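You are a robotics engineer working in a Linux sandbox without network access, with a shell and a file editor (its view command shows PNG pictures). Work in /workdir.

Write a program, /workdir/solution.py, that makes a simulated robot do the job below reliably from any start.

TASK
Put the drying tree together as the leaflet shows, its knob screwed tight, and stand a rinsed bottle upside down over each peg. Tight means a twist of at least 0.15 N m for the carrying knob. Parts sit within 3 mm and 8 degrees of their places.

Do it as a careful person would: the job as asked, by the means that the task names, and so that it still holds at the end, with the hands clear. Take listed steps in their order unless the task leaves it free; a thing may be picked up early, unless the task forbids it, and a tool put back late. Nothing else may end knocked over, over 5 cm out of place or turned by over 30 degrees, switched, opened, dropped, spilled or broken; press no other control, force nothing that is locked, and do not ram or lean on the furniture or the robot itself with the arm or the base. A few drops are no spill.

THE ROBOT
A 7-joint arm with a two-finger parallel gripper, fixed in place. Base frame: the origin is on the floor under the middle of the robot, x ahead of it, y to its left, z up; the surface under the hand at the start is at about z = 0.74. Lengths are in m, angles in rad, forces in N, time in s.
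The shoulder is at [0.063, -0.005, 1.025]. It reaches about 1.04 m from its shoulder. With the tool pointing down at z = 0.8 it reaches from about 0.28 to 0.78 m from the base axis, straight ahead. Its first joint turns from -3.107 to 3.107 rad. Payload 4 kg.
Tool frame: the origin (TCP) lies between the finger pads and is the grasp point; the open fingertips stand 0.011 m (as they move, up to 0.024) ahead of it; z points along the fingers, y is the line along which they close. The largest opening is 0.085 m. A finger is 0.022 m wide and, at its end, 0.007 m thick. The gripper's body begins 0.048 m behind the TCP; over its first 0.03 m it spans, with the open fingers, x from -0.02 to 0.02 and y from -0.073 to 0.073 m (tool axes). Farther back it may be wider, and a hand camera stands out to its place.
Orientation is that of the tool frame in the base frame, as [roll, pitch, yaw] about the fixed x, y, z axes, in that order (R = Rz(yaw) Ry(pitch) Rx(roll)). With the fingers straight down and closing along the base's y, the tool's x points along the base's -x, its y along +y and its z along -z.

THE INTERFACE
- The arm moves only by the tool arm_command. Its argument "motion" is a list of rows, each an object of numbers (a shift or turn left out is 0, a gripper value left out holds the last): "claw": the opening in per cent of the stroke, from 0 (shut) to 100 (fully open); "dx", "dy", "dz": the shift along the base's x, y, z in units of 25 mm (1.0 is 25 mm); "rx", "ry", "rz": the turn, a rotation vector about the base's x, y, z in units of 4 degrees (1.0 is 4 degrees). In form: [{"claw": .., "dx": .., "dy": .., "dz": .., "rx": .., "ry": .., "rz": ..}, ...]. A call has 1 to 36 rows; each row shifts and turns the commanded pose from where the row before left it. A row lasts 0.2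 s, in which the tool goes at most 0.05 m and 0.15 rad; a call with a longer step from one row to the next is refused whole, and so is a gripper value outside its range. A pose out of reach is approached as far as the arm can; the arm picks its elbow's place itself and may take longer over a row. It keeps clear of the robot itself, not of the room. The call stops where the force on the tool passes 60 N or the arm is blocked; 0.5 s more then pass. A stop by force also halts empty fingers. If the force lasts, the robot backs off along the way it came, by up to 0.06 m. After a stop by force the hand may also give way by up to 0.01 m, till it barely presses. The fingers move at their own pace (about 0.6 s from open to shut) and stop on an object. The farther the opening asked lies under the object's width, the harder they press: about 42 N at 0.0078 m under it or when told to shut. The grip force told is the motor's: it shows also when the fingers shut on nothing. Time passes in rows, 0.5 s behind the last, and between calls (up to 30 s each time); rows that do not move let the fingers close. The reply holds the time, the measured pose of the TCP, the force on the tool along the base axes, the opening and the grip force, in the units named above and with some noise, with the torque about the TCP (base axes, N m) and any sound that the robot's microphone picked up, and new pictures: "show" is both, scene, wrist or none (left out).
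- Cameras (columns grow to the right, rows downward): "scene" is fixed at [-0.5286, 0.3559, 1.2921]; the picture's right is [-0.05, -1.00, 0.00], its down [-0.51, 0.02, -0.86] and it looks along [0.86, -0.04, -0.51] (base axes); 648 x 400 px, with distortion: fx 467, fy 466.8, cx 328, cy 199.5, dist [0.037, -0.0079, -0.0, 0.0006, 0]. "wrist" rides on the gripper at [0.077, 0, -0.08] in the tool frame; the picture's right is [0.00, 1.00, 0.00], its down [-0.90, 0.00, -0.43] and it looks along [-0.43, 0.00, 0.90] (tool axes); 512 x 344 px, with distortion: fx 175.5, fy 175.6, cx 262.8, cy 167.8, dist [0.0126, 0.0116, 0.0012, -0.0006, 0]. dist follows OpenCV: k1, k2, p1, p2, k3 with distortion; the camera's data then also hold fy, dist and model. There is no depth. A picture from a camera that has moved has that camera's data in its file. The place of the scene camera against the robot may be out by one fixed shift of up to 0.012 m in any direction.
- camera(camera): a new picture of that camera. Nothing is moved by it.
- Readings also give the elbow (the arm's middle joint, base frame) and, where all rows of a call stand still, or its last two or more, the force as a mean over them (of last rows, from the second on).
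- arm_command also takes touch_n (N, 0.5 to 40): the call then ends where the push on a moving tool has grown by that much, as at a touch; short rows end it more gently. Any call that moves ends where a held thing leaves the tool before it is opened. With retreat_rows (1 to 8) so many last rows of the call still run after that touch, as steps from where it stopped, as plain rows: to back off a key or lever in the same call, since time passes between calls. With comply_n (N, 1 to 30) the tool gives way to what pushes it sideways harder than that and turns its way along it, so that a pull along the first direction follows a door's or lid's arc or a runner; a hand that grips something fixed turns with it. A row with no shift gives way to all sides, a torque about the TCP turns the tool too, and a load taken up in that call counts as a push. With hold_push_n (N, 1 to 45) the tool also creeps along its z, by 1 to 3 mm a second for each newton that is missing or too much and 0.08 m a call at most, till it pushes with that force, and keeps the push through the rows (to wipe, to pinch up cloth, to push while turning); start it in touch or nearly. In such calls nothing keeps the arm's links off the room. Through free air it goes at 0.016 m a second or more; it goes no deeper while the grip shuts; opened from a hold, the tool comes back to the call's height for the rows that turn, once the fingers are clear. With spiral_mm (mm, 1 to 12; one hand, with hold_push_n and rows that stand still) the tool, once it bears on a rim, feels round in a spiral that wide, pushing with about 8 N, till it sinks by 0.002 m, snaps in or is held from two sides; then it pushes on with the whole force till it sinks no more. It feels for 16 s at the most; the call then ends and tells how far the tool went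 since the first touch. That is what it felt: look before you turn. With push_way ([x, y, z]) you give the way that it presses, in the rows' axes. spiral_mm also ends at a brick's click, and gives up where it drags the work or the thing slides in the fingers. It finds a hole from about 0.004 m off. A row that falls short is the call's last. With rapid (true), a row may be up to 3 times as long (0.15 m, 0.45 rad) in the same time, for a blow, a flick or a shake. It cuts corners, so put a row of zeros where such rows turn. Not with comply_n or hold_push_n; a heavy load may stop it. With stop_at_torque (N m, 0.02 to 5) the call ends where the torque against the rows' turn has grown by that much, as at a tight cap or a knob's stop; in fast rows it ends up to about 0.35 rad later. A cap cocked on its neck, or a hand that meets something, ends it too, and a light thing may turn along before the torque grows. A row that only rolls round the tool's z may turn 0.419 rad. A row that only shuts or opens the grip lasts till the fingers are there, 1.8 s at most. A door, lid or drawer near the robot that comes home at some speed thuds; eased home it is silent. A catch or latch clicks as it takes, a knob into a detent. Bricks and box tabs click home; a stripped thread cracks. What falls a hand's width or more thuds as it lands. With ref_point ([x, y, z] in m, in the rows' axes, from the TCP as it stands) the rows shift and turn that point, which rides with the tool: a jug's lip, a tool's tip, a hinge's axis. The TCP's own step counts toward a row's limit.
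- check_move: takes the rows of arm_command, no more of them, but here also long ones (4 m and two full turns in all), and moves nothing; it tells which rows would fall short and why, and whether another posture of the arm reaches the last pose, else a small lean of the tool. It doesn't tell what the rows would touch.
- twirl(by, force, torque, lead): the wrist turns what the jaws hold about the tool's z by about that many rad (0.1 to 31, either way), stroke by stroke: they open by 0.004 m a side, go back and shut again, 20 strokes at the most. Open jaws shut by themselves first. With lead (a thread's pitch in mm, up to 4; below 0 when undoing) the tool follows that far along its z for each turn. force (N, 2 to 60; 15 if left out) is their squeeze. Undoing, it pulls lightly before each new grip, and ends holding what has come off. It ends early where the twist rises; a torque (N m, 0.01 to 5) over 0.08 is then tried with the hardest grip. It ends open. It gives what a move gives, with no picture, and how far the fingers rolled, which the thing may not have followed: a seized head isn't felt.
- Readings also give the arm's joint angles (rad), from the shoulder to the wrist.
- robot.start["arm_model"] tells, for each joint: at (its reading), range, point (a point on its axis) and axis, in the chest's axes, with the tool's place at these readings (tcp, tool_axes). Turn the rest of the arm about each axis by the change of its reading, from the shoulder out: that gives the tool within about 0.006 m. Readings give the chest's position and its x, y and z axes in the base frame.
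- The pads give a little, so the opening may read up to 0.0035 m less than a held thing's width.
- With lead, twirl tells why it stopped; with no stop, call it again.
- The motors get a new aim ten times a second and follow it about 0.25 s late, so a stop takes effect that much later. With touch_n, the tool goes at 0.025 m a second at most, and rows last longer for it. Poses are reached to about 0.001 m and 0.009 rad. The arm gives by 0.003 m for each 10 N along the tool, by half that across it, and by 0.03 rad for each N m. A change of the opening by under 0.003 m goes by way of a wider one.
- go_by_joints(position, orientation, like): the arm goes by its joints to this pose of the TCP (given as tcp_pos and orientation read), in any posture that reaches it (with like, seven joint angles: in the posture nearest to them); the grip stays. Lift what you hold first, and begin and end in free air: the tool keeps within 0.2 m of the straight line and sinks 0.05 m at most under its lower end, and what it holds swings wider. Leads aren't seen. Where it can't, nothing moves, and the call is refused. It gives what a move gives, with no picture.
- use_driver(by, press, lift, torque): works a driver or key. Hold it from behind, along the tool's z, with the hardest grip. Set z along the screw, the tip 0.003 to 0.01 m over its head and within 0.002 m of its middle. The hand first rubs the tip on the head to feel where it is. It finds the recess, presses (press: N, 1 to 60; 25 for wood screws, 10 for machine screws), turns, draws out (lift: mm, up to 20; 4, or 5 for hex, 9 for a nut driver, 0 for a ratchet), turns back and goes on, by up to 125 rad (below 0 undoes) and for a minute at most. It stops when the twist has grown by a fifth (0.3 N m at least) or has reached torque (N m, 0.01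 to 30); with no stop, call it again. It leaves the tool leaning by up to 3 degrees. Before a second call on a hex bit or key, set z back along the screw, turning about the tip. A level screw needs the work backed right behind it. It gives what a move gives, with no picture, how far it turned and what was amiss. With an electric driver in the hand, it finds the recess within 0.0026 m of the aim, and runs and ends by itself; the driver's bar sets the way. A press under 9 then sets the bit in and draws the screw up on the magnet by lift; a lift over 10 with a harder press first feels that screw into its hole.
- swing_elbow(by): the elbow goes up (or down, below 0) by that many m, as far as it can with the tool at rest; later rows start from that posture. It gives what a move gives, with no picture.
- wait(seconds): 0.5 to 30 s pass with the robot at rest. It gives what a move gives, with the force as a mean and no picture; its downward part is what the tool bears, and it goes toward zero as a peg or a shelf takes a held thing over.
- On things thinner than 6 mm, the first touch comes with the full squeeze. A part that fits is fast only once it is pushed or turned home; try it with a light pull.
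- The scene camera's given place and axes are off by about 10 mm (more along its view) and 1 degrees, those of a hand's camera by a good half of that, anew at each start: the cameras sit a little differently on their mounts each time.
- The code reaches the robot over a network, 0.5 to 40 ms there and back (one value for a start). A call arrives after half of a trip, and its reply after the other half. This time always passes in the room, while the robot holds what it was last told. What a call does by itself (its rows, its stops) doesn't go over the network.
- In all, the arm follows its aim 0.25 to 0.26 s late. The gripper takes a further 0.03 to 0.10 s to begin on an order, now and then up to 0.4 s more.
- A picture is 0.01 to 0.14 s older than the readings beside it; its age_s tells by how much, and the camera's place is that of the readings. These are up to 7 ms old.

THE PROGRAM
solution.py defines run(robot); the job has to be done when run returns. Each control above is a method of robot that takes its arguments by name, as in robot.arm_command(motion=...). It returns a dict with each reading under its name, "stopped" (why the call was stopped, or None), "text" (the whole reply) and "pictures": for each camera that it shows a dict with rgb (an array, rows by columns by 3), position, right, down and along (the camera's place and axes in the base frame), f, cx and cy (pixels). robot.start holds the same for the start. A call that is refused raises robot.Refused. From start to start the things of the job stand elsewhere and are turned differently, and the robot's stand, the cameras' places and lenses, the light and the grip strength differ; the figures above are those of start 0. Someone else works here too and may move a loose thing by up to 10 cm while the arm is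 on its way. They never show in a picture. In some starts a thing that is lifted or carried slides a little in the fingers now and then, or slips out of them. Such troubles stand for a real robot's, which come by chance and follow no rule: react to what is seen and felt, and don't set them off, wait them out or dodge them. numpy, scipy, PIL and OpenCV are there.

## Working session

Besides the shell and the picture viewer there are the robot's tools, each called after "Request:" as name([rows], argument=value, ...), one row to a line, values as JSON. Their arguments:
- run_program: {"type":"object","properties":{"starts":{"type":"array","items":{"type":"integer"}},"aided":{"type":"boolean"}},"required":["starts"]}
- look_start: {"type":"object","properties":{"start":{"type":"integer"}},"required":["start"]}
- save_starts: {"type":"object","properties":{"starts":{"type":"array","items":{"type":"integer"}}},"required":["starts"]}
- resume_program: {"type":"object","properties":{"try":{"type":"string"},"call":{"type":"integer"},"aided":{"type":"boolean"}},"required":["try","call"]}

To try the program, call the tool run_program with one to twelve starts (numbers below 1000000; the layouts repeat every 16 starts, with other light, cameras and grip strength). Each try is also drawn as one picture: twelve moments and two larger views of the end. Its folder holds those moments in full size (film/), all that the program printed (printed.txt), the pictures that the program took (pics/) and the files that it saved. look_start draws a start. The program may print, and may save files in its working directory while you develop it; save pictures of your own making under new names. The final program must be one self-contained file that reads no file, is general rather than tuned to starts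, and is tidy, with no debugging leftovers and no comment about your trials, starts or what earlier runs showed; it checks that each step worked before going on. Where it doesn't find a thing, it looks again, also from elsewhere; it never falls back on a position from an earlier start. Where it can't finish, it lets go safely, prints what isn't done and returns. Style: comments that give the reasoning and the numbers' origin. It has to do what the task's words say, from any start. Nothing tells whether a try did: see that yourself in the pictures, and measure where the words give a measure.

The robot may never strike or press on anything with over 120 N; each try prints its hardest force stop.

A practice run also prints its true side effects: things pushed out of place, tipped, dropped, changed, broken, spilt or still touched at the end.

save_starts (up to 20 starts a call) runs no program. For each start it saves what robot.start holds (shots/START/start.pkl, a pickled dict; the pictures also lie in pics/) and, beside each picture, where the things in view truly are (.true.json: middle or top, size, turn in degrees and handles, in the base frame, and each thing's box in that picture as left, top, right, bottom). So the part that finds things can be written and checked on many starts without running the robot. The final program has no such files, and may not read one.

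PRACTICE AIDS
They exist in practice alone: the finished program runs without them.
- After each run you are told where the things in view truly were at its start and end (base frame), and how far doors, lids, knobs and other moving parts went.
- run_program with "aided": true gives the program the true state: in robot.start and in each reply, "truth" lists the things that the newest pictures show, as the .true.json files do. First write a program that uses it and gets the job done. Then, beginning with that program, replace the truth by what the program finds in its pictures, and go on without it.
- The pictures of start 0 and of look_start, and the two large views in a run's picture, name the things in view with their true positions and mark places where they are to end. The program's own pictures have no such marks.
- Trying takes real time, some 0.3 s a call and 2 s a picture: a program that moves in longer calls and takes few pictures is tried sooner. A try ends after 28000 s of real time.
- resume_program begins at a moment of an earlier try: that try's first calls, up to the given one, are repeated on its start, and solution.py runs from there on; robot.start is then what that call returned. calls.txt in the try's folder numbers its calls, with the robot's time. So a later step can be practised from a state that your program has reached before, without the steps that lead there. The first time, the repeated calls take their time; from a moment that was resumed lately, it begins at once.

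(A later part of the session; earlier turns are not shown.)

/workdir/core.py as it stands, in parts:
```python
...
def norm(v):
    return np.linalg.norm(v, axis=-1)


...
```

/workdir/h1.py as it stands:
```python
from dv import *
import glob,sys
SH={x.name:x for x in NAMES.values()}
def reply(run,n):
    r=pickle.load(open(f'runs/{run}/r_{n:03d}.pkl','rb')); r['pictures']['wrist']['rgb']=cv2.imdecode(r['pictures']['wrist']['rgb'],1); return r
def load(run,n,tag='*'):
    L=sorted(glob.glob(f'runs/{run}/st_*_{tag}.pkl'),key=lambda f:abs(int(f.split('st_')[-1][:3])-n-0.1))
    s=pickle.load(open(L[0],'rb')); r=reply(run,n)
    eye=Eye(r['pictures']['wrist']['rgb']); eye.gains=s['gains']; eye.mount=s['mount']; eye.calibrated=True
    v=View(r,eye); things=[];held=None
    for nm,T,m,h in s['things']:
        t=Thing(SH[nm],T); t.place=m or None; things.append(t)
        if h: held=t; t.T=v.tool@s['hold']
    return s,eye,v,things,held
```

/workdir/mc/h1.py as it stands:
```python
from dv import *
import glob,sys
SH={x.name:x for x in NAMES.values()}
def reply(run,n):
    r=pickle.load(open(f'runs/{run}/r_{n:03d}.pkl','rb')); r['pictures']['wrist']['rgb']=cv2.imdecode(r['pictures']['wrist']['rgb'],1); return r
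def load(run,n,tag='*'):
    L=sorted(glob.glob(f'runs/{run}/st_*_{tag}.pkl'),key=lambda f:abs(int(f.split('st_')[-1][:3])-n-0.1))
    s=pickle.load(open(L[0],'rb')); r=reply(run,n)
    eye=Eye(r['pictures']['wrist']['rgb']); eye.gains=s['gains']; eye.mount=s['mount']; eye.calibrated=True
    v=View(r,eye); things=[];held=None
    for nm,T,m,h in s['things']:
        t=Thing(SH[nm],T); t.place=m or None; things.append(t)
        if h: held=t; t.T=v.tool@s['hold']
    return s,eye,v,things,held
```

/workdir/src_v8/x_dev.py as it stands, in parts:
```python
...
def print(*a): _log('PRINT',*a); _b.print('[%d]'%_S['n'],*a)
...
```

View /workdir/runs/032_start23039/film.png

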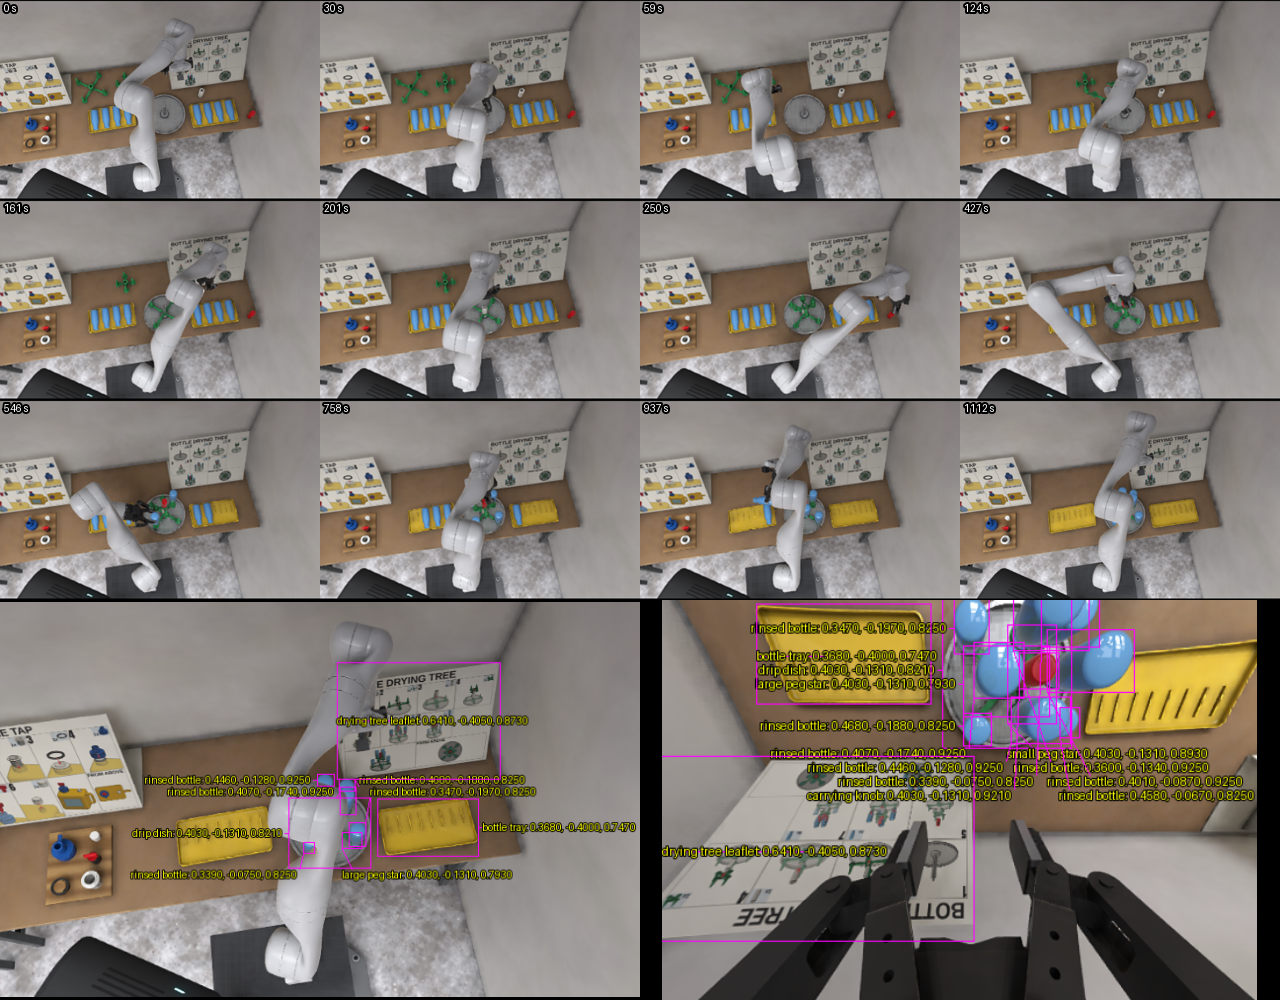

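View /workdir/runs/032_start28084/film.png

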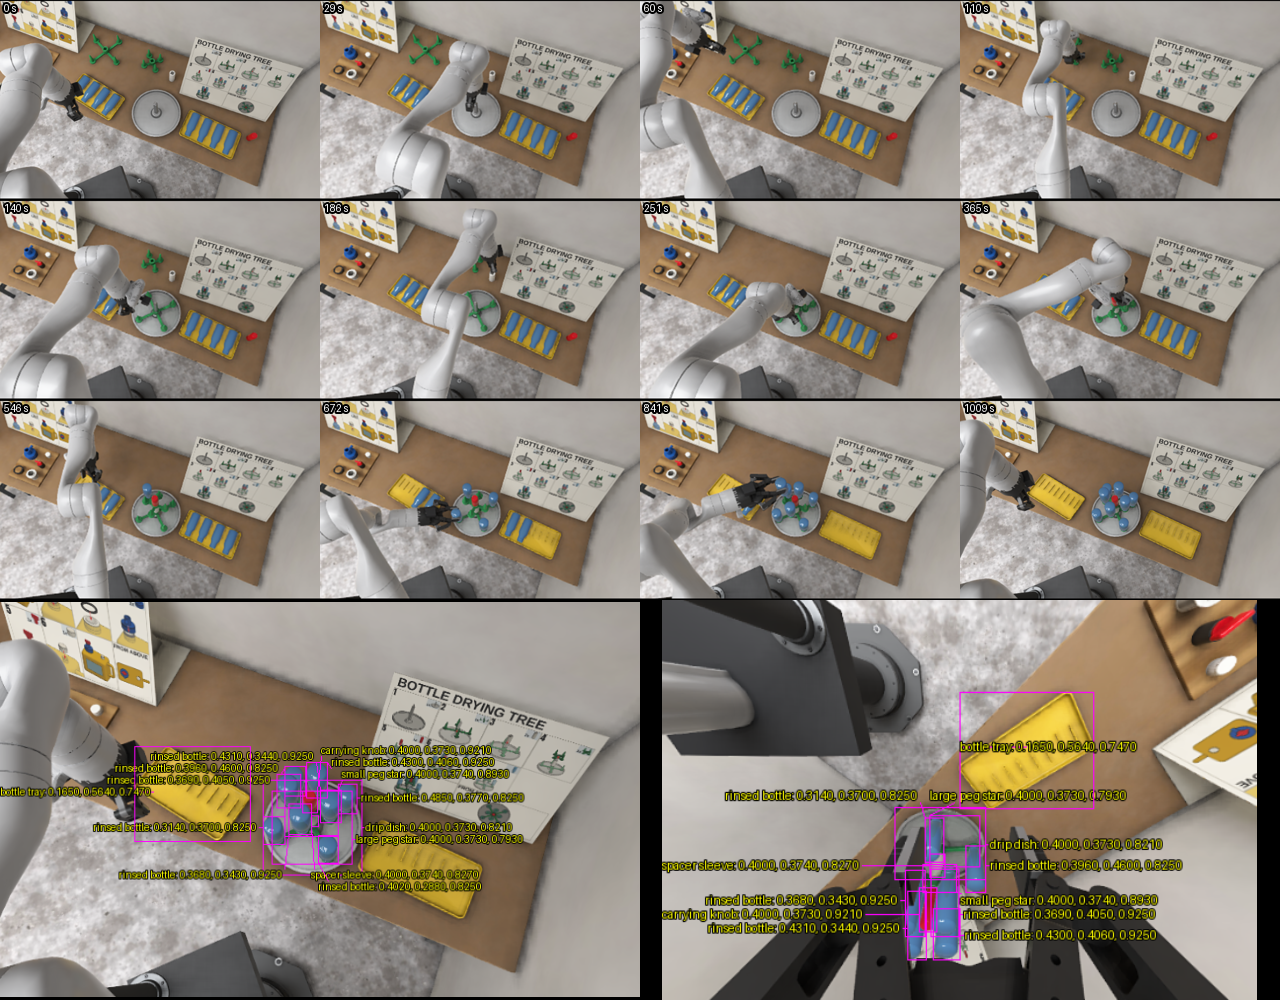

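```bash
cd /workdir; ls runs/032_start28084 | head; ls runs/032_start28084/film; cat t19.py; for d in runs/032_*; do echo $d; cat $d/printed.txt; grep -c "" $d/calls.txt; grep -i twirl $d/calls.txt | cut -c1-260 | tail -2; done
```

```text
calls.txt
film
film.png
pics
printed.txt
solution.py
00_0s.png
01_29s.png
02_60s.png
03_110s.png
04_140s.png
05_186s.png
06_251s.png
07_365s.png
08_546s.png
09_672s.png
10_841s.png
11_1009s.png
# true offsets of the finished tree
from h1 import *
allv=[]
for run in sorted(glob.glob('runs/%s_*'%sys.argv[1])):
    L=sorted(glob.glob(run+'/r_*.pkl'))[-4:]; tr={}
    for f in L:
        for u in pickle.load(open(f,'rb')).get('truth',[]): tr[(u['name'],tuple(np.round(u['centre'],2)))]=u
    tr=list(tr.values()); g=lambda n:[u for u in tr if u['name']==n]
    d=g('drip dish')[0]; c=np.array(d['centre']); out=[]
    for n in ('large peg star','spacer sleeve','small peg star','carrying knob'):
        u=g(n)[0]; out.append('%.1f/%.0f'%(norm((u['centre']-c)[:2])*1e3,wrapped(u['yaw']-d['yaw'],90)))
    out.append('|')
    for u in g('rinsed bottle'):
        b=np.array(u['centre']); sh,st=(LARGE_STAR,g('large peg star')[0]) if b[2]<.87 else (SMALL_STAR,g('small peg star')[0])
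        e=min(norm((apply(pose(st['centre'],UP*st['yaw']*DEG),np.array(sh.grips))-b)[:,:2]))*1e3
        out.append('%.1f'%e); allv.append(e)
    print(run[5:],*out)
print(np.sort(allv)[-15:],np.median(allv)); print(u)
runs/032_start20012
The tree and its bottles are up.
379
140 398.8 s twirl
142 466.2 s twirl
runs/032_start21021
The tree and its bottles are up.
379
141 425.9 s twirl
143 477.8 s twirl
runs/032_start22030
The tree and its bottles are up.
380
143 413.8 s twirl
145 451.1 s twirl
runs/032_start23039
The tree and its bottles are up.
479
144 427.1 s twirl
146 465.4 s twirl
runs/032_start24048
The tree and its bottles are up.
448
140 391.7 s twirl
142 444.0 s twirl
runs/032_start25057
The tree and its bottles are up.
370
135 381.4 s twirl
137 433.1 s twirl
runs/032_start26066
The tree and its bottles are up.
411
144 400.2 s twirl
146 451.6 s twirl
runs/032_start27075
The tree and its bottles are up.
447
142 493.4 s twirl
144 551.1 s twirl
runs/032_start28084
Trouble: the hand touched something on its way to the spacer sleeve
The tree and its bottles are up.
417
150 424.5 s twirl
152 489.8 s twirl
runs/032_start29093
The tree and its bottles are up.
369
135 393.8 s twirl
136 452.3 s twirl
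runs/032_start30102
The tree and its bottles are up.
382
146 392.3 s twirl
148 442.6 s twirl
runs/032_start31111
The tree and its bottles are up.
373
135 394.9 s twirl
137 446.8 s twirl
```

```bash
cd /workdir && cat > m32.py <<'EOF'
import numpy as np
# start: dish(x,y,turn), large, sleeve, small, knob(x,y), lower bottles, upper bottles
D={
20012:[(382,290,-45),(382,291,-44),(382,290,135),(382,290,136),(382,290),[(297,288),(383,206),(382,377),(467,293)],[(351,261),(352,320),(414,260),(413,322)]],
21021:[(398,-34,-90),(399,-33,-91),(398,-34,179),(399,-34,-1),(398,-34),[(339,28),(337,-92),(461,27),(459,-95)],[(354,-34),(399,11),(398,-78),(442,-34)]],
22030:[(344,436,-42),(344,436,140),(345,435,139),(345,435,139),(344,436),[(351,351),(336,523),(430,443),(259,428)],[(376,407),(311,466),(316,402),(374,467)]],
23039:[(403,-131,-86),(403,-131,-86),None,(403,-131,-176),(403,-131),[(347,-197),(458,-67),(339,-75),(468,-188)],[(360,-134),(407,-174),(401,-87),(446,-128)]],
24048:[(311,361,-45),(311,361,-45),(311,361,134),(311,361,-44),(311,361),[(309,447),(311,275),(397,362),(224,360)],[(341,392),(343,330),(280,392),(280,330)]],
25057:[(443,279,-51),(443,279,-142),(443,279,128),(443,280,-142),(443,279),[(358,289),(433,193),(454,364),(528,270)],[(410,251),(414,313),(470,244),(478,306)]],
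26066:[(401,81,175),(401,82,175),(401,81,-6),(401,81,175),(401,81),[(465,137),(335,27),(346,147),(456,16)],[(357,84),(397,37),(405,126),(445,78)]],
27075:[(302,338,-44),(302,338,47),(302,338,-44),(302,339,-133),(302,338),[(299,423),(306,252),(388,342),(217,334)],[(333,372),(334,307),(270,369),(272,307)]],
28084:[(400,373,-45),(400,373,-133),(400,374,136),(400,374,-45),(400,373),[(396,460),(485,377),(314,370),(402,288)],[(430,406),(431,344),(369,405),(368,343)]],
29093:[(416,-15,-92),(416,-15,-91),(416,-16,-1),(416,-16,89),(416,-15),[(475,-76),(356,48),(354,-73),(478,44)],[(460,-17),(416,27),(416,-60),(373,-15)]],
30102:[(346,467,-45),(346,467,-44),(346,467,46),(346,467,-44),(346,467),[(348,383),(346,551),(431,469),(260,464)],[(378,437),(316,499),(315,436),(376,499)]],
31111:[(453,360,-45),(452,360,-135),(453,361,-45),(453,361,45),(453,360),[(537,361),(367,362),(452,276),(453,447)],[(483,393),(483,330),(423,393),(421,331)]],
}
w=lambda a:(a+45)%90-45
def pegs(c,t,R,a0): return np.array([(c[0]+R*np.cos(np.radians(t+a0+90*k)),c[1]+R*np.sin(np.radians(t+a0+90*k))) for k in range(4)])
for s,(d,L,S,M,K,lo,up) in D.items():
    o=['%.1f/%d'%(np.hypot(p[0]-d[0],p[1]-d[1]),w(p[2]-d[2])) if p else 'hidden' for p in (L,S,M)]
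    e=[np.linalg.norm(pegs(L,L[2],86,45)-b,axis=1).min() for b in lo]+[np.linalg.norm(pegs(M,M[2],44,0)-b,axis=1).min() for b in up]
    e2=[np.linalg.norm(pegs(d,d[2],86,45)-b,axis=1).min() for b in lo]+[np.linalg.norm(pegs(d,d[2],44,0)-b,axis=1).min() for b in up]
    print(s,o,'knob %.1f'%np.hypot(K[0]-d[0],K[1]-d[1]),'to own peg',np.round(e,1),'max to nominal %.1f'%max(e2))
EOF
python3 m32.py; sed -n 55,80p runs/032_start28084/calls.txt; ls runs/032_start28084/pics | sed -n 1,200p | grep png | tr '\n' ' ' | cut -c1-900
```

```text
20012 ['1.0/1', '0.0/0', '0.0/1'] knob 0.0 to own peg [1.8 1.1 1.5 1.1 2.7 1.7 0.7 0.6] max to nominal 3.2
21021 ['1.4/-1', '0.0/-1', '1.0/-1'] knob 0.0 to own peg [0.9 0.8 0.3 0.3 1.3 1.3 0.2 1.3] max to nominal 2.8
22030 ['0.0/2', '1.4/1', '1.4/1'] knob 0.0 to own peg [0.8 1.4 0.6 0.8 2.4 2.3 0.2 1.2] max to nominal 3.7
23039 ['0.0/0', 'hidden', '0.0/0'] knob 0.0 to own peg [1.2 1.7 1.  0.6 0.9 1.3 1.1 0.9] max to nominal 1.7
24048 ['0.0/0', '0.0/-1', '0.0/1'] knob 0.0 to own peg [2.  0.  1.  1.4 0.9 0.6 0.8 0.8] max to nominal 2.0
25057 ['0.0/-1', '0.0/-1', '1.0/-1'] knob 0.0 to own peg [0.6 0.8 0.6 1.5 2.5 2.5 1.3 1.1] max to nominal 2.1
26066 ['1.0/0', '0.0/-1', '0.0/0'] knob 0.0 to own peg [1.9 0.3 0.9 0.3 0.9 0.2 1.2 0.9] max to nominal 2.0
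27075 ['0.0/1', '0.0/0', '1.0/1'] knob 0.0 to own peg [0.9 1.  1.  1.4 1.3 2.  0.2 0.2] max to nominal 2.7
28084 ['0.0/2', '1.0/1', '1.0/0'] knob 0.0 to own peg [1.5 1.4 0.1 1.4 1.4 1.1 0.2 0.9] max to nominal 4.1
29093 ['0.0/1', '1.0/1', '1.0/1'] knob 0.0 to own peg [1.1 1.2 1.7 0.8 0.2 1.3 0.8 1. ] max to nominal 2.5
30102 ['0.0/1', '0.0/1', '0.0/1'] knob 0.0 to own peg [2.  2.5 1.1 1.5 0.7 2.2 0.8 0.7] max to nominal 3.0
31111 ['1.0/0', '1.0/0', '1.0/0'] knob 0.0 to own peg [1.4 2.2 2.  1.4 1.4 1.1 1.4 1.4] max to nominal 2.3
55 140.0 s arm_command
56 143.9 s arm_command
57 152.6 s go_by_joints
58 153.3 s arm_command
59 153.6 s check_move
60 154.3 s arm_command
61 157.6 s arm_command
62 159.1 s arm_command
63 166.9 s go_by_joints
64 167.6 s arm_command
65 170.2 s go_by_joints
66 171.7 s arm_command
67 175.3 s go_by_joints
68 176.0 s arm_command
69 178.8 s arm_command
70 186.2 s go_by_joints
71 186.9 s arm_command
72 187.1 s check_move
73 187.8 s arm_command
74 191.6 s arm_command
75 192.9 s arm_command
76 193.6 s arm_command
77 195.4 s arm_command
78 197.9 s go_by_joints
79 199.2 s go_by_joints
80 199.9 s arm_command
000_scene.png 000_wrist.png 002_wrist.png 006_wrist.png 008_wrist.png 011_wrist.png 014_wrist.png 016_wrist.png 019_wrist.png 021_wrist.png 024_wrist.png 027_wrist.png 030_wrist.png 032_wrist.png 035_wrist.png 039_wrist.png 044_wrist.png 051_wrist.png 057_wrist.png 060_wrist.png 067_wrist.png 070_wrist.png 075_wrist.png 082_wrist.png 084_wrist.png 086_wrist.png 091_wrist.png 096_wrist.png 101_wrist.png 103_wrist.png 110_wrist.png 113_wrist.png 117_wrist.png 122_wrist.png 127_wrist.png 129_wrist.png 136_wrist.png 139_wrist.png 145_wrist.png 150_wrist.png 155_wrist.png 157_wrist.png 161_wrist.png 170_wrist.png 173_wrist.png 186_wrist.png 190_wrist.png 195_wrist.png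 201_wrist.png 203_wrist.png 209_wrist.png 212_wrist.png 218_wrist.png 223_wrist.png 228_wrist.png 230_wrist.png 237_wrist.png 240_wrist.png 245_wrist.png 250_wrist.png 256_wrist.png 258_wrist.png 264_wrist.png 267_wrist.png 272_
```

```bash
cd /workdir && grep -n "^def \|^class \|    def " solution.py | sed -n 60,200p
```

```text
695:class Room:
699:    def __init__(self, views):
738:    def spot(self, along, depth, height):
742:    def on_bench(self, point, margin=0.0):
746:    def round_patches(self, views):
753:        def ring_mean(image, inner, outer):
764:    def bare_spots(self, views):
780:class Chain:
783:    def __init__(self, start):
796:    def forward(self, q):
808:    def solve(self, T, swing=0.0):
835:    def strain(self, q):
844:class Arm:
847:    def __init__(self, robot):
851:    def note(self, reply):
856:    def call(self, name, **arguments):
862:    def rows(self, T, step):
869:    def line(self, T, step=0.02, **options):
873:    def can_reach(self, T):
876:    def by_joints(self, T, q):
884:    def claw(self, width):
887:    def picture(self):
915:def opening(grip):
919:def grip_pose(point, width, side, slant, twist, depth):
928:def grips(thing):
952:def makeshift_grips(thing):
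975:class World:
978:    def __init__(self, chain):
986:    def all(self, shape, mounted=None):
990:    def gaps(self, q, width, loaded=False):
1021:    def columns(self, poses, rise, swing):
1029:    def crowding(self, q, width, least=0.007):
1037:    def choose(self, poses, rise, width, q_now, costs=0.0):
1052:    def plan(self, thing, grip, costs, hover, seats, rise):
1072:    def escapes(self, q):
1078:    def route(self, start, goal, width):
1092:    def shortest(self, postures, width, least):
1133:class Scout:
1136:    def __init__(self, robot):
1147:    def travel(self, goal, T):
1160:    def leg(self, q, T=None, splits=2):
1182:    def rise(self, height):
1188:    def look(self):
1195:    def look_from(self, point, side, tilt=0.0):
1208:    def sides(self, point, turns):
1214:    def match(self, thing, views):
1219:    def refit(self, thing, views, spread):
1229:    def agrees(self, thing, view, share=0.7):
1233:    def look_round(self):
1247:    def look_along(self, views, from_end, height):
1255:    def viewing(self):
1259:    def stations(self, near):
1269:    def find_dish(self, views):
1289:    def post_in_view(self):
1292:    def circle_dish(self):
1303:    def refind_dish(self):
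1314:    def tree(self):
1317:    def move_tree(self, T):
1323:    def fit_tree(self, views, spread, reaches, **options):
1329:    def measure_dish(self, views):
1347:    def fit_stars(self, views):
1353:    def see_tree(self, *views):
1372:    def missing(self):
1375:    def detect(self, views):
1387:    def could_be(self, thing):
1392:    def confirm(self, thing, view, views):
1413:    def settle(self, thing, views):
1426:    def review(self, views):
1434:    def search(self, near, views=(), most=9):
1445:    def survey(self):
1459:    def track(self, thing, views, spread=SEEN, least=0.6):
1468:    def lose(self, thing, why):
1484:class Place:
1488:    def __init__(self, shape, base, point, top):
1495:    def seats(self):
1501:    def offset(self, thing):
1504:    def holds(self, thing):
1513:class Hand(Scout):
1516:    def __init__(self, robot):
1525:    def dip(self):
1533:    def hover(self, T):
1538:    def way(self, thing, place):
1547:    def pick(self, place):
1557:    def see_loose(self, thing, view):
1568:    def note_bumps(self):
1576:    def take(self, thing, grip, q):
1614:    def check_grip(self):
1625:    def fit_held(self, view, hold, slide=0.001, swing=0.012, reach=4):
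1642:    def see_held(self, view):
1673:    def release(self):
1678:    def set_down(self, seats=None):
1697:    def lies_free(self, thing):
1705:    def spare_seats(self, thing):
1726:    def shift(self, shape):
1746:    def force(self):
1750:    def engaged(self):
1762:    def put(self, place):
1772:        def aim(height):
1775:        def measure():
1782:        def lower(start, aside):
1826:    def sits(self, thing, views, least=0.5):
1834:    def inspect(self, thing):
1842:    def look_over(self, point):
1850:    def judge(self, thing):
1872:class Job(Hand):
1874:    def __init__(self, robot):
1880:    def persist(self, step, *arguments):
1900:    def lay_aside(self, thing):
1905:    def occupant(self, place):
1908:    def recover(self, place):
1920:    def fetch(self, place):
1933:    def fill(self, place):
1944:    def tighten(self, place):
1981:    def see_knob(self, knob):
1991:    def pegs(self, star):
1999:    def finish(self, pegs):
2019:    def work(self):
2035:    def withdraw(self):
2044:    def report(self):
2051:def run(robot):
```

```bash
cd /workdir && sed -n 520,1130p solution.py
```

```text
    def match(self, thing, others):
        """How many outline points are in view, and the share of them that
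        have an edge within 1.3 px, with the right paint inside it."""
        line = self.outline(thing, self.cover(thing, others), creases=False)
        if len(line.points) == 0:
            return 0, 0.0
        at, mask = self.project(line.points)[0], self.insides[thing.shape.paint]
        painted = pick(mask, at - 1.5 * line.normals) | pick(mask, at - 3 * line.normals)
        return len(at), float(np.mean(painted & (abs(self.edges(line, 3)) < 1.3)))

    def closeness(self, thing, others):
        """A finer measure, from 0 to 1, of how well the outline lies on edges."""
        miss = self.edges(self.outline(thing, self.cover(thing, others), creases=False), 3)
        return np.nansum(np.exp(-miss ** 2)) / max(len(miss), 1)

    def guesses(self, shape):
        """Rough poses (score, pose) of such parts, the best first."""
        if shape.name not in self.guessed:
            found = [guess for rest in shape.rests for guess in self.footprints(shape, *rest)]
            self.guessed[shape.name] = sorted(found, key=lambda guess: -guess[0])
        return self.guessed[shape.name]

    def footprints(self, shape, tilt, height, cuts):
        """Where level cuts show the footprint of a part that rests so. Beyond
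        55 degrees from straight down the cuts are too smeared."""
        cell, span = 0.003, 1.43 * (self.origin[2] - TABLE)
        xs, ys = (np.arange(c - span, c + span, cell) for c in self.origin[:2])
        masks, seen = zip(*(self.cut(shape.paint, xs, ys, z) for z in cuts))
        # What is not in view counts neither for nor much against.
        image = np.float32(np.where(np.all(seen, 0), np.min(masks, 0), 0.35))
        if image.max() < 0.9:
            return []
        lying = 0 < tilt < np.pi
        period = 360 if lying else 90 if shape.paint == "green" else 1
        poses, best, which = [], np.zeros_like(image), np.zeros(image.shape, int)
        for angle in np.arange(0, period, 10 if lying else 5) * DEG:
            T = yawed(angle) @ pose(UP * height, (0, tilt, 0))
            poses.append(shifted(T, -Thing(shape, T).middle() * (1, 1, 0)))
            score = cv2.filter2D(image, -1, footprint(shape, poses[-1], cell),
                                 borderType=cv2.BORDER_REPLICATE)
            which[score > best] = len(poses) - 1
            best = np.maximum(best, score)
        tops = (best > 0.42) & (best == cv2.dilate(best, np.ones((9, 9))))
        return [(best[row, col], shifted(poses[which[row, col]], (xs[col], ys[row], TABLE)))
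                for row, col in np.argwhere(tops)]


def squared(T, height, views):
    """T turned about its vertical axis to suit the square post's end, or bore,
    that these pictures show at this height. The directions of the edges tell,
    each taken fourfold so that all sides agree. Their places would tell less
    well, since they shift with blur and glare."""
    x, y = np.meshgrid(*[np.arange(-0.01, 0.01, 0.00025)] * 2)
    ring = abs(np.hypot(x, y) - 0.0073) < 0.0018
    total = 0
    for view in views:
        q = view.project(apply(T, np.dstack([x, y, x * 0 + height])))[0]
        flat = cv2.remap(view.rgb, np.float32(q), None, cv2.INTER_CUBIC).mean(2)
        slope = (cv2.Sobel(flat, -1, 1, 0) + 1j * cv2.Sobel(flat, -1, 0, 1))[ring]
        total += np.average(np.exp(4j * np.angle(slope)), weights=abs(slope) + 1e-6)
    return T @ yawed(np.angle(total) / 4)


def footprint(shape, T, cell):
    """A template of a part's outline from above: positive inside, negative in
    a 9 mm band round it, so that a perfect match scores 1."""
    pieces = [apply(T, solid.points)[:, :2] / cell for solid in shape.solids]
    half = int(abs(np.concatenate(pieces)).max() + 0.012 / cell)
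    inside = np.zeros((2 * half + 1, 2 * half + 1), np.uint8)
    for piece in pieces:
        fill(inside, piece + half, 1)
    distance = cv2.distanceTransform(1 - inside, cv2.DIST_L2, 3) * cell
    band = (distance > 0.003) & (distance <= 0.012)
    return np.float32(inside / inside.sum() - band / band.sum())


class Eye:
    """The hand camera, with what is known of its error."""

    def __init__(self, first_picture):
        self.gains = white_gains(first_picture)
        self.mount = np.eye(4)  # true camera pose in the given one
        self.calibrated = False

    def fit(self, sightings, others, reaches=(6, 4, 2, 2), mount=False, creases=True):
        """Move things until their outlines lie on the pictures' edges.

        sightings lists (thing, views, spread), where spread says how well the
        present pose is known: six figures, shift and turn in base axes, or a
        6 x 6 covariance. With mount, the camera's mounting error is fitted too.
        Edges are sought within fewer and fewer pixels, as reaches lists."""
        views = {view for _, seen_in, _ in sightings for view in seen_in}
        priors = [thing.T for thing, _, _ in sightings]
        covers = {(thing, view): view.cover(thing, others)
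                  for thing, seen_in, _ in sightings for view in seen_in}
        size = 6 * len(sightings) + 6
        for reach in reaches:
            stiffness, pull = np.zeros((size, size)), np.zeros(size)
            rows, misses = [], []
            for i, (thing, seen_in, spread) in enumerate(sightings):
                block = slice(6 * i, 6 * i + 6)
                known = inverse(spread if np.ndim(spread) == 2 else np.diag(np.square(spread)))
                pull[block] = known @ difference(thing.T, priors[i])
                stiffness[block, block] = known
                if thing.shape.turns == 0 or not creases and thing.shape.paint != "green":
                    spin = np.r_[0, 0, 0, thing.T[:3, 2]]  # shows in no outline
                    stiffness[block, block] += 1e7 * np.outer(spin, spin)
                for view in seen_in:
                    line = view.outline(thing, covers[thing, view], creases)
                    miss = view.edges(line, reach)
                    g = view.slopes(line)
                    J = np.zeros((len(g), size))
                    J[:, block] = np.c_[g, np.cross(line.points - thing.T[:3, 3], g)]
                    if mount:
                        axes = view.camera[:3, :3]
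                        J[:, -6:] = -np.c_[g @ axes, np.cross(line.points - view.origin, g) @ axes]
                    rows.append(J[~np.isnan(miss)])
                    misses.append(miss[~np.isnan(miss)])
            # The task puts the mounting error at some 6 mm and 0.6 degrees.
            known = np.diag(np.repeat([0.008, 0.012], 3) ** -2.0)
            stiffness[-6:, -6:] = known
            pull[-6:] = known @ difference(self.mount, np.eye(4))
            J, miss = np.concatenate(rows), np.concatenate(misses)
            step = np.zeros(size)
            for _ in range(5):  # reweighting, so that stray edges count little
                weight = 1 / (1 + ((miss - J @ step) / (reach / 4)) ** 2) / EDGE_NOISE ** 2
                step = np.linalg.solve(stiffness + J.T @ (J * weight[:, None]),
                                       pull + J.T @ (weight * miss))
            for i, (thing, _, _) in enumerate(sightings):
                thing.T = nudged(thing.T, step[6 * i:6 * i + 6])
            if mount:
                self.mount = self.mount @ pose(step[-6:-3], step[-3:])
                for view in views:
                    view.place()

    def fit_turn(self, things, views, others):
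        """Find how the dish is turned, along with what sits on it: try the
        whole quarter turn about the first thing's axis, and take the angle at
        which most lines meet an edge."""
        covers = {(thing, view): view.cover(thing, others) for thing in things for view in views}
        starts = [thing.T for thing in things]

        def turn(angle):
            for thing, T in zip(things, starts):
                thing.T = starts[0] @ yawed(angle) @ inverse(starts[0]) @ T

        def score(angle):
            turn(angle)
            miss = np.concatenate([view.edges(view.outline(thing, cover), 2)
                                   for (thing, view), cover in covers.items()])
            return np.nansum(np.exp(-(miss / 0.8) ** 2)) - 0.5 * len(miss)

        turn(max(np.arange(-45, 45, 3) * DEG, key=score))

# --------------------------------------------------------------------------
# The room
# --------------------------------------------------------------------------

CELL = 0.005
GRID = np.arange(-1.2, 1.2, CELL)  # x and y of a map of all that is within reach


def wood_map(views, height):
    """For each cell of the map at this height, in what share of the pictures
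    it shows bare wood, and whether any shows it. Near pictures count far more
    than distant ones."""
    votes = total = np.zeros((len(GRID), len(GRID)))
    for view in views:
        wood, seen = view.cut("wood", GRID, GRID, height)
        x, y, z = view.origin
        weight = seen / ((GRID[None] - x) ** 2 + (GRID[:, None] - y) ** 2 + (z - TABLE) ** 2) ** 2
        votes, total = votes + weight * wood, total + weight
    return votes / (total + 1e-9), total > 0


class Room:
    """Walls and standing leaflets, from where the bench top shows. Beyond its
    back edge and its ends there is a wall, or nothing has been seen."""

    def __init__(self, views):
        patches, count = label(wood_map(views, 0)[0] > 0.3)
        sizes = np.bincount(patches.ravel())[1:]
        if count == 0 or sizes.max() * CELL ** 2 < 0.05:
            raise Trouble("no bench in view")
        rows, cols = np.nonzero(patches == 1 + sizes.argmax())
        top = np.c_[GRID[cols], GRID[rows], 0 * rows]
        # The bench is narrowest from front to back.
        angles = bearing(top.mean(0)) + np.arange(-90, 90, 0.5) * DEG
        self.back = heading(min(angles, key=lambda a: np.ptp(top @ heading(a))))
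        self.right = np.cross(self.back, UP)
        along, depth = top @ self.right, top @ self.back
        self.front, self.ends = depth.min(), (along.min(), along.max())
        if np.ptp(depth) > 0.6:  # the top is 0.48 m deep
            raise Trouble("the bench does not stand out from the walls and the floor")
        # Planes as (normal, offset), with the free side at normal . p < offset.
        self.planes = [(-UP, -TABLE), (self.back, np.percentile(depth, 99.8)),
                       (self.right, self.ends[1]), (-self.right, 0.1 - self.ends[0])]
        # How far back each 20 mm strip of the top is free. Dips narrower than
        # the dish come from things that stand near the edge.
        strips = ((along - self.ends[0]) / 0.02).astype(int)
        free = np.full(strips.max() + 1, self.front)
        np.maximum.at(free, strips, depth)
        free = grey_closing(free, 13, mode="reflect")
        free = np.minimum(free, np.minimum(np.r_[free[1:], 9], np.r_[9, free[:-1]]))
        # Cylinders (end, end, radius). The robot's own mast and the head on
        # it come first, as measured in the scene camera's pictures, and wider
        # at the elbow's height: the robot keeps that 0.12 m from the mast's
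        # axis and 0.175 m from the head's.
        self.rods = [((-0.07, 0.162, TABLE), (-0.07, 0.162, 1.3), 0.035),
                     ((-0.07, 0.162, 1.33), (-0.07, 0.162, 1.5), 0.062),
                     ((-0.05, 0.05, 1.56), (-0.05, 0.27, 1.56), 0.115)]
        # A leaflet is a tent 0.265 m high whose front leans back by 27 degrees.
        for strip in np.nonzero(free < self.planes[1][1] - 0.08)[0]:
            foot = ((self.ends[0] + 0.02 * strip + 0.01) * self.right +
                    (free[strip] + 0.012) * self.back + TABLE * UP)
            ridge = foot + 0.125 * self.back + 0.27 * UP
            self.rods += [(foot, ridge, 0.011), (ridge, foot + 0.2 * self.back, 0.011)]

    def spot(self, along, depth, height):
        """The point so far to the right, behind the front edge and above the top."""
        return along * self.right + (self.front + depth) * self.back + (TABLE + height) * UP

    def on_bench(self, point, margin=0.0):
        return (point @ self.back > self.front + margin and
                all(point @ normal < offset - margin for normal, offset in self.planes[1:]))

    def round_patches(self, views):
        """Places on the bench that could be the dish's, the likeliest first:
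        no wood shows inside its 115 mm rim, and wood does outside it."""
        wood, seen = wood_map(views, 0.014)
        steps = CELL * np.arange(-30, 31)
        radius = np.hypot(*np.meshgrid(steps, steps))

        def ring_mean(image, inner, outer):
            ring = np.float32((radius >= inner) & (radius <= outer))
            return cv2.filter2D(np.float32(image), -1, ring / ring.sum())

        # What is not in view counts neither for nor against.
        balance = np.where(seen, 2 * wood - 1, 0)
        score = (ring_mean(balance, 0.122, 0.15) - ring_mean(balance, 0.07, 0.108)) / 2
        rows, cols = np.nonzero((score > 0.3) & (score == cv2.dilate(score, np.ones((21, 21)))))
        places = np.c_[GRID[cols], GRID[rows], TABLE + 0 * rows][np.argsort(-score[rows, cols])]
        return [place for place in places if self.on_bench(place, 0.05)]

    def bare_spots(self, views):
        """Places on the bench where a bottle could lie any way round, with
        60 mm of bare wood on all sides."""
        bare = np.uint8(wood_map(views, 0)[0] > 0.6)
        free = cv2.distanceTransform(bare, cv2.DIST_L2, 5) * CELL
        spots = []
        for row, col in sorted(np.argwhere(free > 0.06), key=lambda cell: -free[tuple(cell)]):
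            spot = np.array([GRID[col], GRID[row], TABLE])
            if self.on_bench(spot, 0.08) and all(norm(spot - other) > 0.08 for other in spots):
                spots.append(spot)
        return spots

# --------------------------------------------------------------------------
# The arm
# --------------------------------------------------------------------------

class Chain:
    """The arm's kinematics, for many postures at once."""

    def __init__(self, start):
        model = start["arm_model"]
        chest = pose(start["chest position"])
        chest[:3, :3] = np.transpose(start["chest axes"])
        tool = pose(model["tcp"])
        tool[:3, :3] = np.transpose(model["tool_axes"])
        self.tool, self.points = chest @ tool, apply(chest, np.array(model["point"]))
        self.axes = np.array(model["axis"]) @ chest[:3, :3].T
        self.at, (self.low, self.high) = np.array(model["at"]), np.transpose(model["range"])
        self.shoulder, elbow, wrist = self.points[[1, 3, 5]]
        self.upper, self.fore = norm(elbow - self.shoulder), norm(wrist - elbow)
        self.hand = norm(self.tool[:3, 3] - wrist)

    def forward(self, q):
        """Tool poses, and a point on each joint's axis with that axis."""
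        T, points, axes = np.tile(np.eye(4), (len(q), 1, 1)), [], []
        for point, axis, angles in zip(self.points, self.axes, (q - self.at).T):
< truncated lines 281-334 >
...int angles"]), reply["gripper_width"]
        return reply

    def call(self, name, **arguments):
        try:
            return self.note(getattr(self.robot, name)(**arguments))
        except self.robot.Refused as refusal:
            raise Refusal(f"{name} was refused: {refusal}") from None

    def rows(self, T, step):
        """Equal rows from the measured pose to T."""
        move = difference(self.T, T)
        count = int(min(36, max(norm(move[:3]) / step, norm(move[3:]) / 0.1) + 1))
        units = move / count / np.repeat([0.025, 4 * DEG], 3)
        return [dict(zip(("dx", "dy", "dz", "rx", "ry", "rz"), map(float, units)))] * count

    def line(self, T, step=0.02, **options):
        """Go straight to T. Tells whether the move ran to its end."""
        return not self.call("arm_command", motion=self.rows(T, step), **options)["stopped"]

    def can_reach(self, T):
        return not self.robot.check_move(motion=self.rows(T, 0.04)).get("would fall short")

    def by_joints(self, T, q):
        angles = Rotation.from_matrix(T[:3, :3]).as_euler("xyz")
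        reply = self.call("go_by_joints", position=T[:3, 3].tolist(),
                          orientation=angles.tolist(), like=q.tolist())
        if reply["stopped"]:
            kind = Trouble if "held thing" in reply["stopped"] else Knock
            raise kind(f"stopped on the way: {reply['stopped']}")

    def claw(self, width):
        self.call("arm_command", motion=[{"claw": float(100 * np.clip(width / STROKE, 0, 1))}])

    def picture(self):
        """A picture after a row at rest, since it is older than its readings."""
        return self.call("arm_command", motion=[{"dx": 0.0}], show="wrist")

# --------------------------------------------------------------------------
# Planning: which grip, from which side, and by which way
# --------------------------------------------------------------------------

FINGER_GAP = 0.006  # on each side of a part; bottles lie 20 mm apart
HOVER = 0.08  # over a grip on the bench, so the fingers clear any loose part
HEADROOM = 0.035  # over a post or peg, for a part that has slid in the fingers
SWINGS = (0.0, 0.6, -0.6)  # of joint 3: the elbow on top, or to one side
# Joint changes that take the hand out of a tight place: up (shoulder back),
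# in (elbow folded) or sideways.
RISE = np.array([0, -1, 0, 0, 0, 1, 0])
FOLD = np.array([0, -1, 0, 1, 0, 0, 0])
SWEEP = np.array([1, 0, 0, 0, 0, 0, 0])
ESCAPES = np.array([0.1 * RISE, 0.2 * RISE, 0.35 * RISE, 0.15 * RISE + 0.25 * FOLD,
                    0.15 * RISE + 0.25 * SWEEP, 0.15 * RISE - 0.25 * SWEEP])
LEVER = np.array([0.7, 0.7, 0.4, 0.5, 0.3, 0.3, 0.12])  # m at the hand per rad of each joint


# The tool's pose in a part's axes (or many such poses), the part's width
# there, the room that is left for each finger when it is open, and whether the
# grip only serves to move the part on the bench.
Grip = namedtuple("Grip", "pose width gap makeshift")


def opening(grip):
    return grip.width + 2 * grip.gap


def grip_pose(point, width, side, slant, twist, depth):
    """Slanted from a part's axis toward a side, and twisted about the fingers.
    Coming along the axis, their tips go 12 mm past the point; coming across
    it, a corner of each (they are 22 mm wide) goes depth past the axis."""
    across = 45 * DEG < slant < 135 * DEG
    past = (depth - 0.011 * abs(np.cos(slant))) / np.sin(slant) if across else 0.012
    return hand_pose(point, side, slant) @ pose(UP * (past - fingertip(width)), UP * twist)


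def grips(thing):
    """The grips by which a part can be put into the tree, and their costs."""
    shape = thing.shape
    if thing.lies():
        # The fingers come from above, slanted toward the end that goes down,
        # so that the hand need not lie level to stand the part up.
        down = bearing(-thing.T[2, :3])
        ways = [(down + roll * DEG, slant * DEG, abs(roll) / 40 + (slant - 55) / 60)
                for roll in (0, -15, 15) for slant in (55, 62, 70, 80, 90)]
    else:
        # A knob that is held askew has to be taken anew before it is turned.
        ways = [(side * DEG, slant * DEG, slant / 40 + 0.5 * (slant > 0 and shape is KNOB))
                for side in range(0, 360, 15) for slant in (0, 10, 20, 30)]
    poses, costs = [], []
    for point, (side, slant, cost), twist in itertools.product(shape.grips, ways, (0, np.pi)):
        # 8 mm under a bottle's axis, the tips are still over a tray's 14 mm rim.
        T = grip_pose(point, shape.width, side, slant, twist, 0.008)
        if np.dot(T[:2, 0], point[:2]) <= 0:  # a star's hub is on the camera's side
            poses.append(T)
            # From behind a bottle the camera sees little of how it sits.
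            costs.append(cost + 1.5 * (thing.lies() and T[2, 0] > 0))
    return Grip(np.array(poses), shape.width, FINGER_GAP, False), np.array(costs)


def makeshift_grips(thing):
    """Kinds of grips, with their costs, that only get a fallen part out of a
    tight place. It may have rolled against something, so that no finger fits
    beside it: then a bottle is taken by its neck, and the others end to end."""
    shape, ends = thing.shape, UP * length(thing.shape)
    if shape is BOTTLE:
        kinds = [(np.outer((0.5, 0.7, 0.9), ends), shape.width, 0.004, 0),
                 ([UP * 0.006], NECK, 0.0035, 0)]
    elif shape.paint == "green":
        kinds = [(shape.grips, shape.width, 0.004, 0)]
    else:
        kinds = [(np.outer((0.2, 0.5, 0.8), ends), shape.width, 0.005, 0),
                 ([ends / 2], ends[2], 0.007, 90)]
    for points, width, gap, twist in kinds:
        ways = itertools.product(points, range(0, 360, 15), [90] if twist else range(0, 181, 15),
                                 (twist, twist + 180))
        poses = np.array([grip_pose(point, width, *np.multiply(angles, DEG), 0.005)
                          for point, *angles in ways])
        slants = np.arccos(np.clip(-(thing.T @ poses)[:, 2, 2], -1, 1)) / DEG
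        if slants.min() < 50:
            yield Grip(poses[slants < 50], width, gap, True), slants[slants < 50] / 40


class World:
    """What is known to stand where, and what the arm can do among it."""

    def __init__(self, chain):
        self.chain, self.room, self.things = chain, None, []
        self.held, self.hold = None, None  # a thing, and its pose in tool axes
        self.bumps = []  # cylinders where a finger has met something unknown, such as a rim
        self.unseen = []  # and where the arm has, on its way through what seemed free
        self.doubt = 0.0  # shuffles the costs, so that a plan that failed is not repeated
        self.dice = np.random.default_rng(0)

    def all(self, shape, mounted=None):
        return [thing for thing in self.things
                if thing.shape is shape and mounted in (None, thing.place is not None)]

    def gaps(self, q, width, loaded=False):
        """The least distance of the arm from the room and the things, per
        posture. The fingertips' place is known best: theirs counts threefold."""
        tool, joints, _ = self.chain.forward(q)
        balls = hand_balls(round(width, 3))
        weights = np.where(balls[:, 2] > -0.035, 1.0 if loaded else 3.0, 1.0)
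        if loaded and self.held:
            load = part_balls(self.held.shape)
            balls = np.r_[balls, np.c_[apply(self.hold, load[:, :3]), load[:, 3]]]
        centres = balls[:, :3] @ tool[:, :3, :3].transpose(0, 2, 1) + tool[:, None, :3, 3]
        links = [joints[:, k] + s * (joints[:, k + 2] - joints[:, k])
                 for k in (1, 3) for s in np.arange(0.1, 1.01, 0.15)]
        centres = np.concatenate([centres, np.stack(links, 1)], 1)
        radii = np.r_[balls[:, 3], [0.052] * len(links)]  # the links are 0.09 m thick
        weights = np.r_[weights, np.ones(len(radii) - len(weights))]

        rods = self.room.rods + self.bumps + self.unseen + [
            (*apply(thing.T, np.array([solid.a, solid.b])), solid.r)
            for thing in self.things if thing is not self.held for solid in thing.shape.solids]
        a, b, r = (np.array(column, np.float32) for column in zip(*rods))
        half, middle = norm(b - a) / 2, (a + b) / 2
        axis, points = (b - a) / (2 * half[:, None]), centres.reshape(-1, 3).astype(np.float32)
        along = points @ axis.T - np.sum(middle * axis, 1)
        squared = np.sum(points ** 2, 1)[:, None] - 2 * points @ middle.T + np.sum(middle ** 2, 1)
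        across = np.sqrt(np.maximum(squared - along ** 2, 0))
        away = np.sqrt((np.maximum(across - r, 0) ** 2 +
                        np.maximum(abs(along) - half, 0) ** 2).min(1))
        for normal, offset in self.room.planes:
            away = np.minimum(away, offset - points @ normal)
        return ((away.reshape(len(q), -1) - radii) * weights).min(1)

    def columns(self, poses, rise, swing):
        """For tool poses: postures up the vertical line over each, and a cost."""
        steps = np.linspace(0, rise, 2 + int(rise / 0.03))
        q = np.stack([self.chain.solve(shifted(poses, UP * z), swing) for z in steps], 1)
        cost = self.chain.strain(q.reshape(-1, 7)).reshape(q.shape[:2]).max(1)
        smooth = abs(np.diff(q, axis=1)).max((1, 2)) < 0.5
        return q, np.where(smooth, cost, np.inf) + self.doubt * self.dice.random(len(q))

    def crowding(self, q, width, least=0.007):
        """A cost for coming within 25 mm of anything on the way up through
        these postures; infinite within least. A load counts at the top."""
        gap = self.gaps(q, width).min()
        if self.held:
            gap = min(gap, self.gaps(q[-1:], width, True)[0])
        return np.inf if gap < least else 2 * max(0.0, 1 - gap / 0.025)

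    def choose(self, poses, rise, width, q_now, costs=0.0):
        """The best of these tool poses to come down on from rise above it:
        its number, and the posture at the top."""
        for swing in SWINGS if len(poses) else ():
            q, cost = self.columns(poses, rise, swing)
            cost += costs + 0.1 * np.nan_to_num(abs(q[:, -1] - q_now).max(1))
            best = (np.inf,)
            for i in np.argsort(cost):
                if cost[i] >= best[0]:
                    break
                best = min(best, (cost[i] + self.crowding(q[i], width), i))
            if len(best) > 1:
                return best[1], q[best[1], -1]
        raise Refusal("no free pose within reach")

    def plan(self, thing, grip, costs, hover, seats, rise):
        """The best of these grips with which a thing can also be brought to
        one of the seats, and the posture over it."""
        width = opening(grip)
        # A makeshift grip may all but brush what lies beside the part.
        least = 0.002 if grip.makeshift else 0.007
        puts = seats[None] @ grip.pose[:, None]
        for swing in SWINGS:
            q_take, take = self.columns(thing.T @ grip.pose, hover, swing)
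            for i in np.nonzero(take < np.inf)[0]:
                take[i] += costs[i] + self.crowding(q_take[i], width, least)
            # Pairs of a grip and a seat; fingers that point upward are of no
            # use. Many pairs are all but alike, so a sample of them will do.
            pairs = np.argwhere((take[:, None] < np.inf) & (puts[..., 2, 2] < 0.1))
            which, seat = self.dice.permutation(pairs)[:3000].T
            with suppress(Refusal):
                k, _ = self.choose(puts[which, seat], rise, width, q_take[which, -1], take[which])
                return grip._replace(pose=grip.pose[which[k]]), q_take[which[k], -1]
        raise Refusal(f"no way to grip the {thing.shape.name}")

    def escapes(self, q):
        """Postures near q that may lead out of a tight place; straight up, too."""
        T = self.chain.forward(q[None])[0][0]
        raised = self.chain.solve(np.array([shifted(T, UP * z) for z in (0.06, 0.13)]), q[2])
        return [near for near in (*raised, *(q + ESCAPES)) if abs(near - q).max() < 0.8]

    def route(self, start, goal, width):
        """Postures to pass through, straight in the joints from each to the
        next. Where the escapes give no way, random detours are added."""
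        least = min(0.01, self.gaps(np.array([start, goal]), width, True).min() - 0.002)
        near = np.array(self.escapes(start) + self.escapes(goal))
        detours = (start + goal) / 2 + 0.3 * RISE + self.dice.normal(0, 0.4, (30, 7))
        for vias in (near, np.r_[near, detours]):
            vias = np.clip(vias, self.chain.low + 0.1, self.chain.high - 0.1)
            postures = np.r_[[start, goal], vias[self.gaps(vias, width, True) > least]]
            way = self.shortest(postures, width, least)
            if way:
                return postures[way]
        raise Refusal("no free way for the arm")

    def shortest(self, postures, width, least):
        """The shortest way from posture 0 to posture 1 that keeps 40 mm clear,
        as far as any does. A leg is checked, in steps of 20 mm at the hand,
        only once it lies on the best way so far."""
        cost = 0.15 + abs(postures[:, None] - postures).max(2)
        cost += self.doubt * self.dice.random(cost.shape)
        checked = set()
        while True:
            total, before = dijkstra(cost, indices=0, return_predecessors=True)
            if total[1] == np.inf:
                return None
            way = [1]
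            while way[0] != 0:
                way.insert(0, before[way[0]])
            legs = set(itertools.pairwise(way)) - checked
            if not legs:
                return way
            checked |= legs
            for i, k in legs:
                a, b = postures[i], postures[k]
                steps = np.linspace(a, b, 2 + int(norm((b - a) * LEVER) / 0.02))
                gaps = self.gaps(steps, width, True)
                crowding = np.sum(np.maximum(1 - gaps / 0.04, 0) ** 2)
                cost[i, k] += crowding if gaps.min() > least else np.inf

# --------------------------------------------------------------------------
# Getting about and looking round
# --------------------------------------------------------------------------

# How well a pose is known before a fit: shift x, y, z, then turn about them.
STANDING = (FREE, FREE, 1e-4, 1e-4, 1e-4, FREE)  # flat on the bench
LYING = (FREE, FREE, 0.001, 1e-4, 1e-4, FREE)  # level, on the bench or in a tray
RESTING = (FREE, FREE, 0.005, 0.1, 0.1, FREE)  # perhaps on a rim or another part
SEEN = (0.01, 0.01, 0.001, 0.008, 0.008, 0.2)  # found before; may have been nudged
SEATED = (0.0007, 0.0007, 0.0005, 0.008, 0.008, 0.04)  # within a bore's play
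PEGGED = (0.002, 0.002, 0.0005, 0.008, 0.008, 0.04)  # within a bottle's play on its peg
VIEWING = 0.28  # tool height for looking round: the fingers clear the finished tree
CLEAR = 0.35  # a tool height above all that stands on the bench
TOUCH = 3  # N; the least that stands clear of the force reading's noise
```

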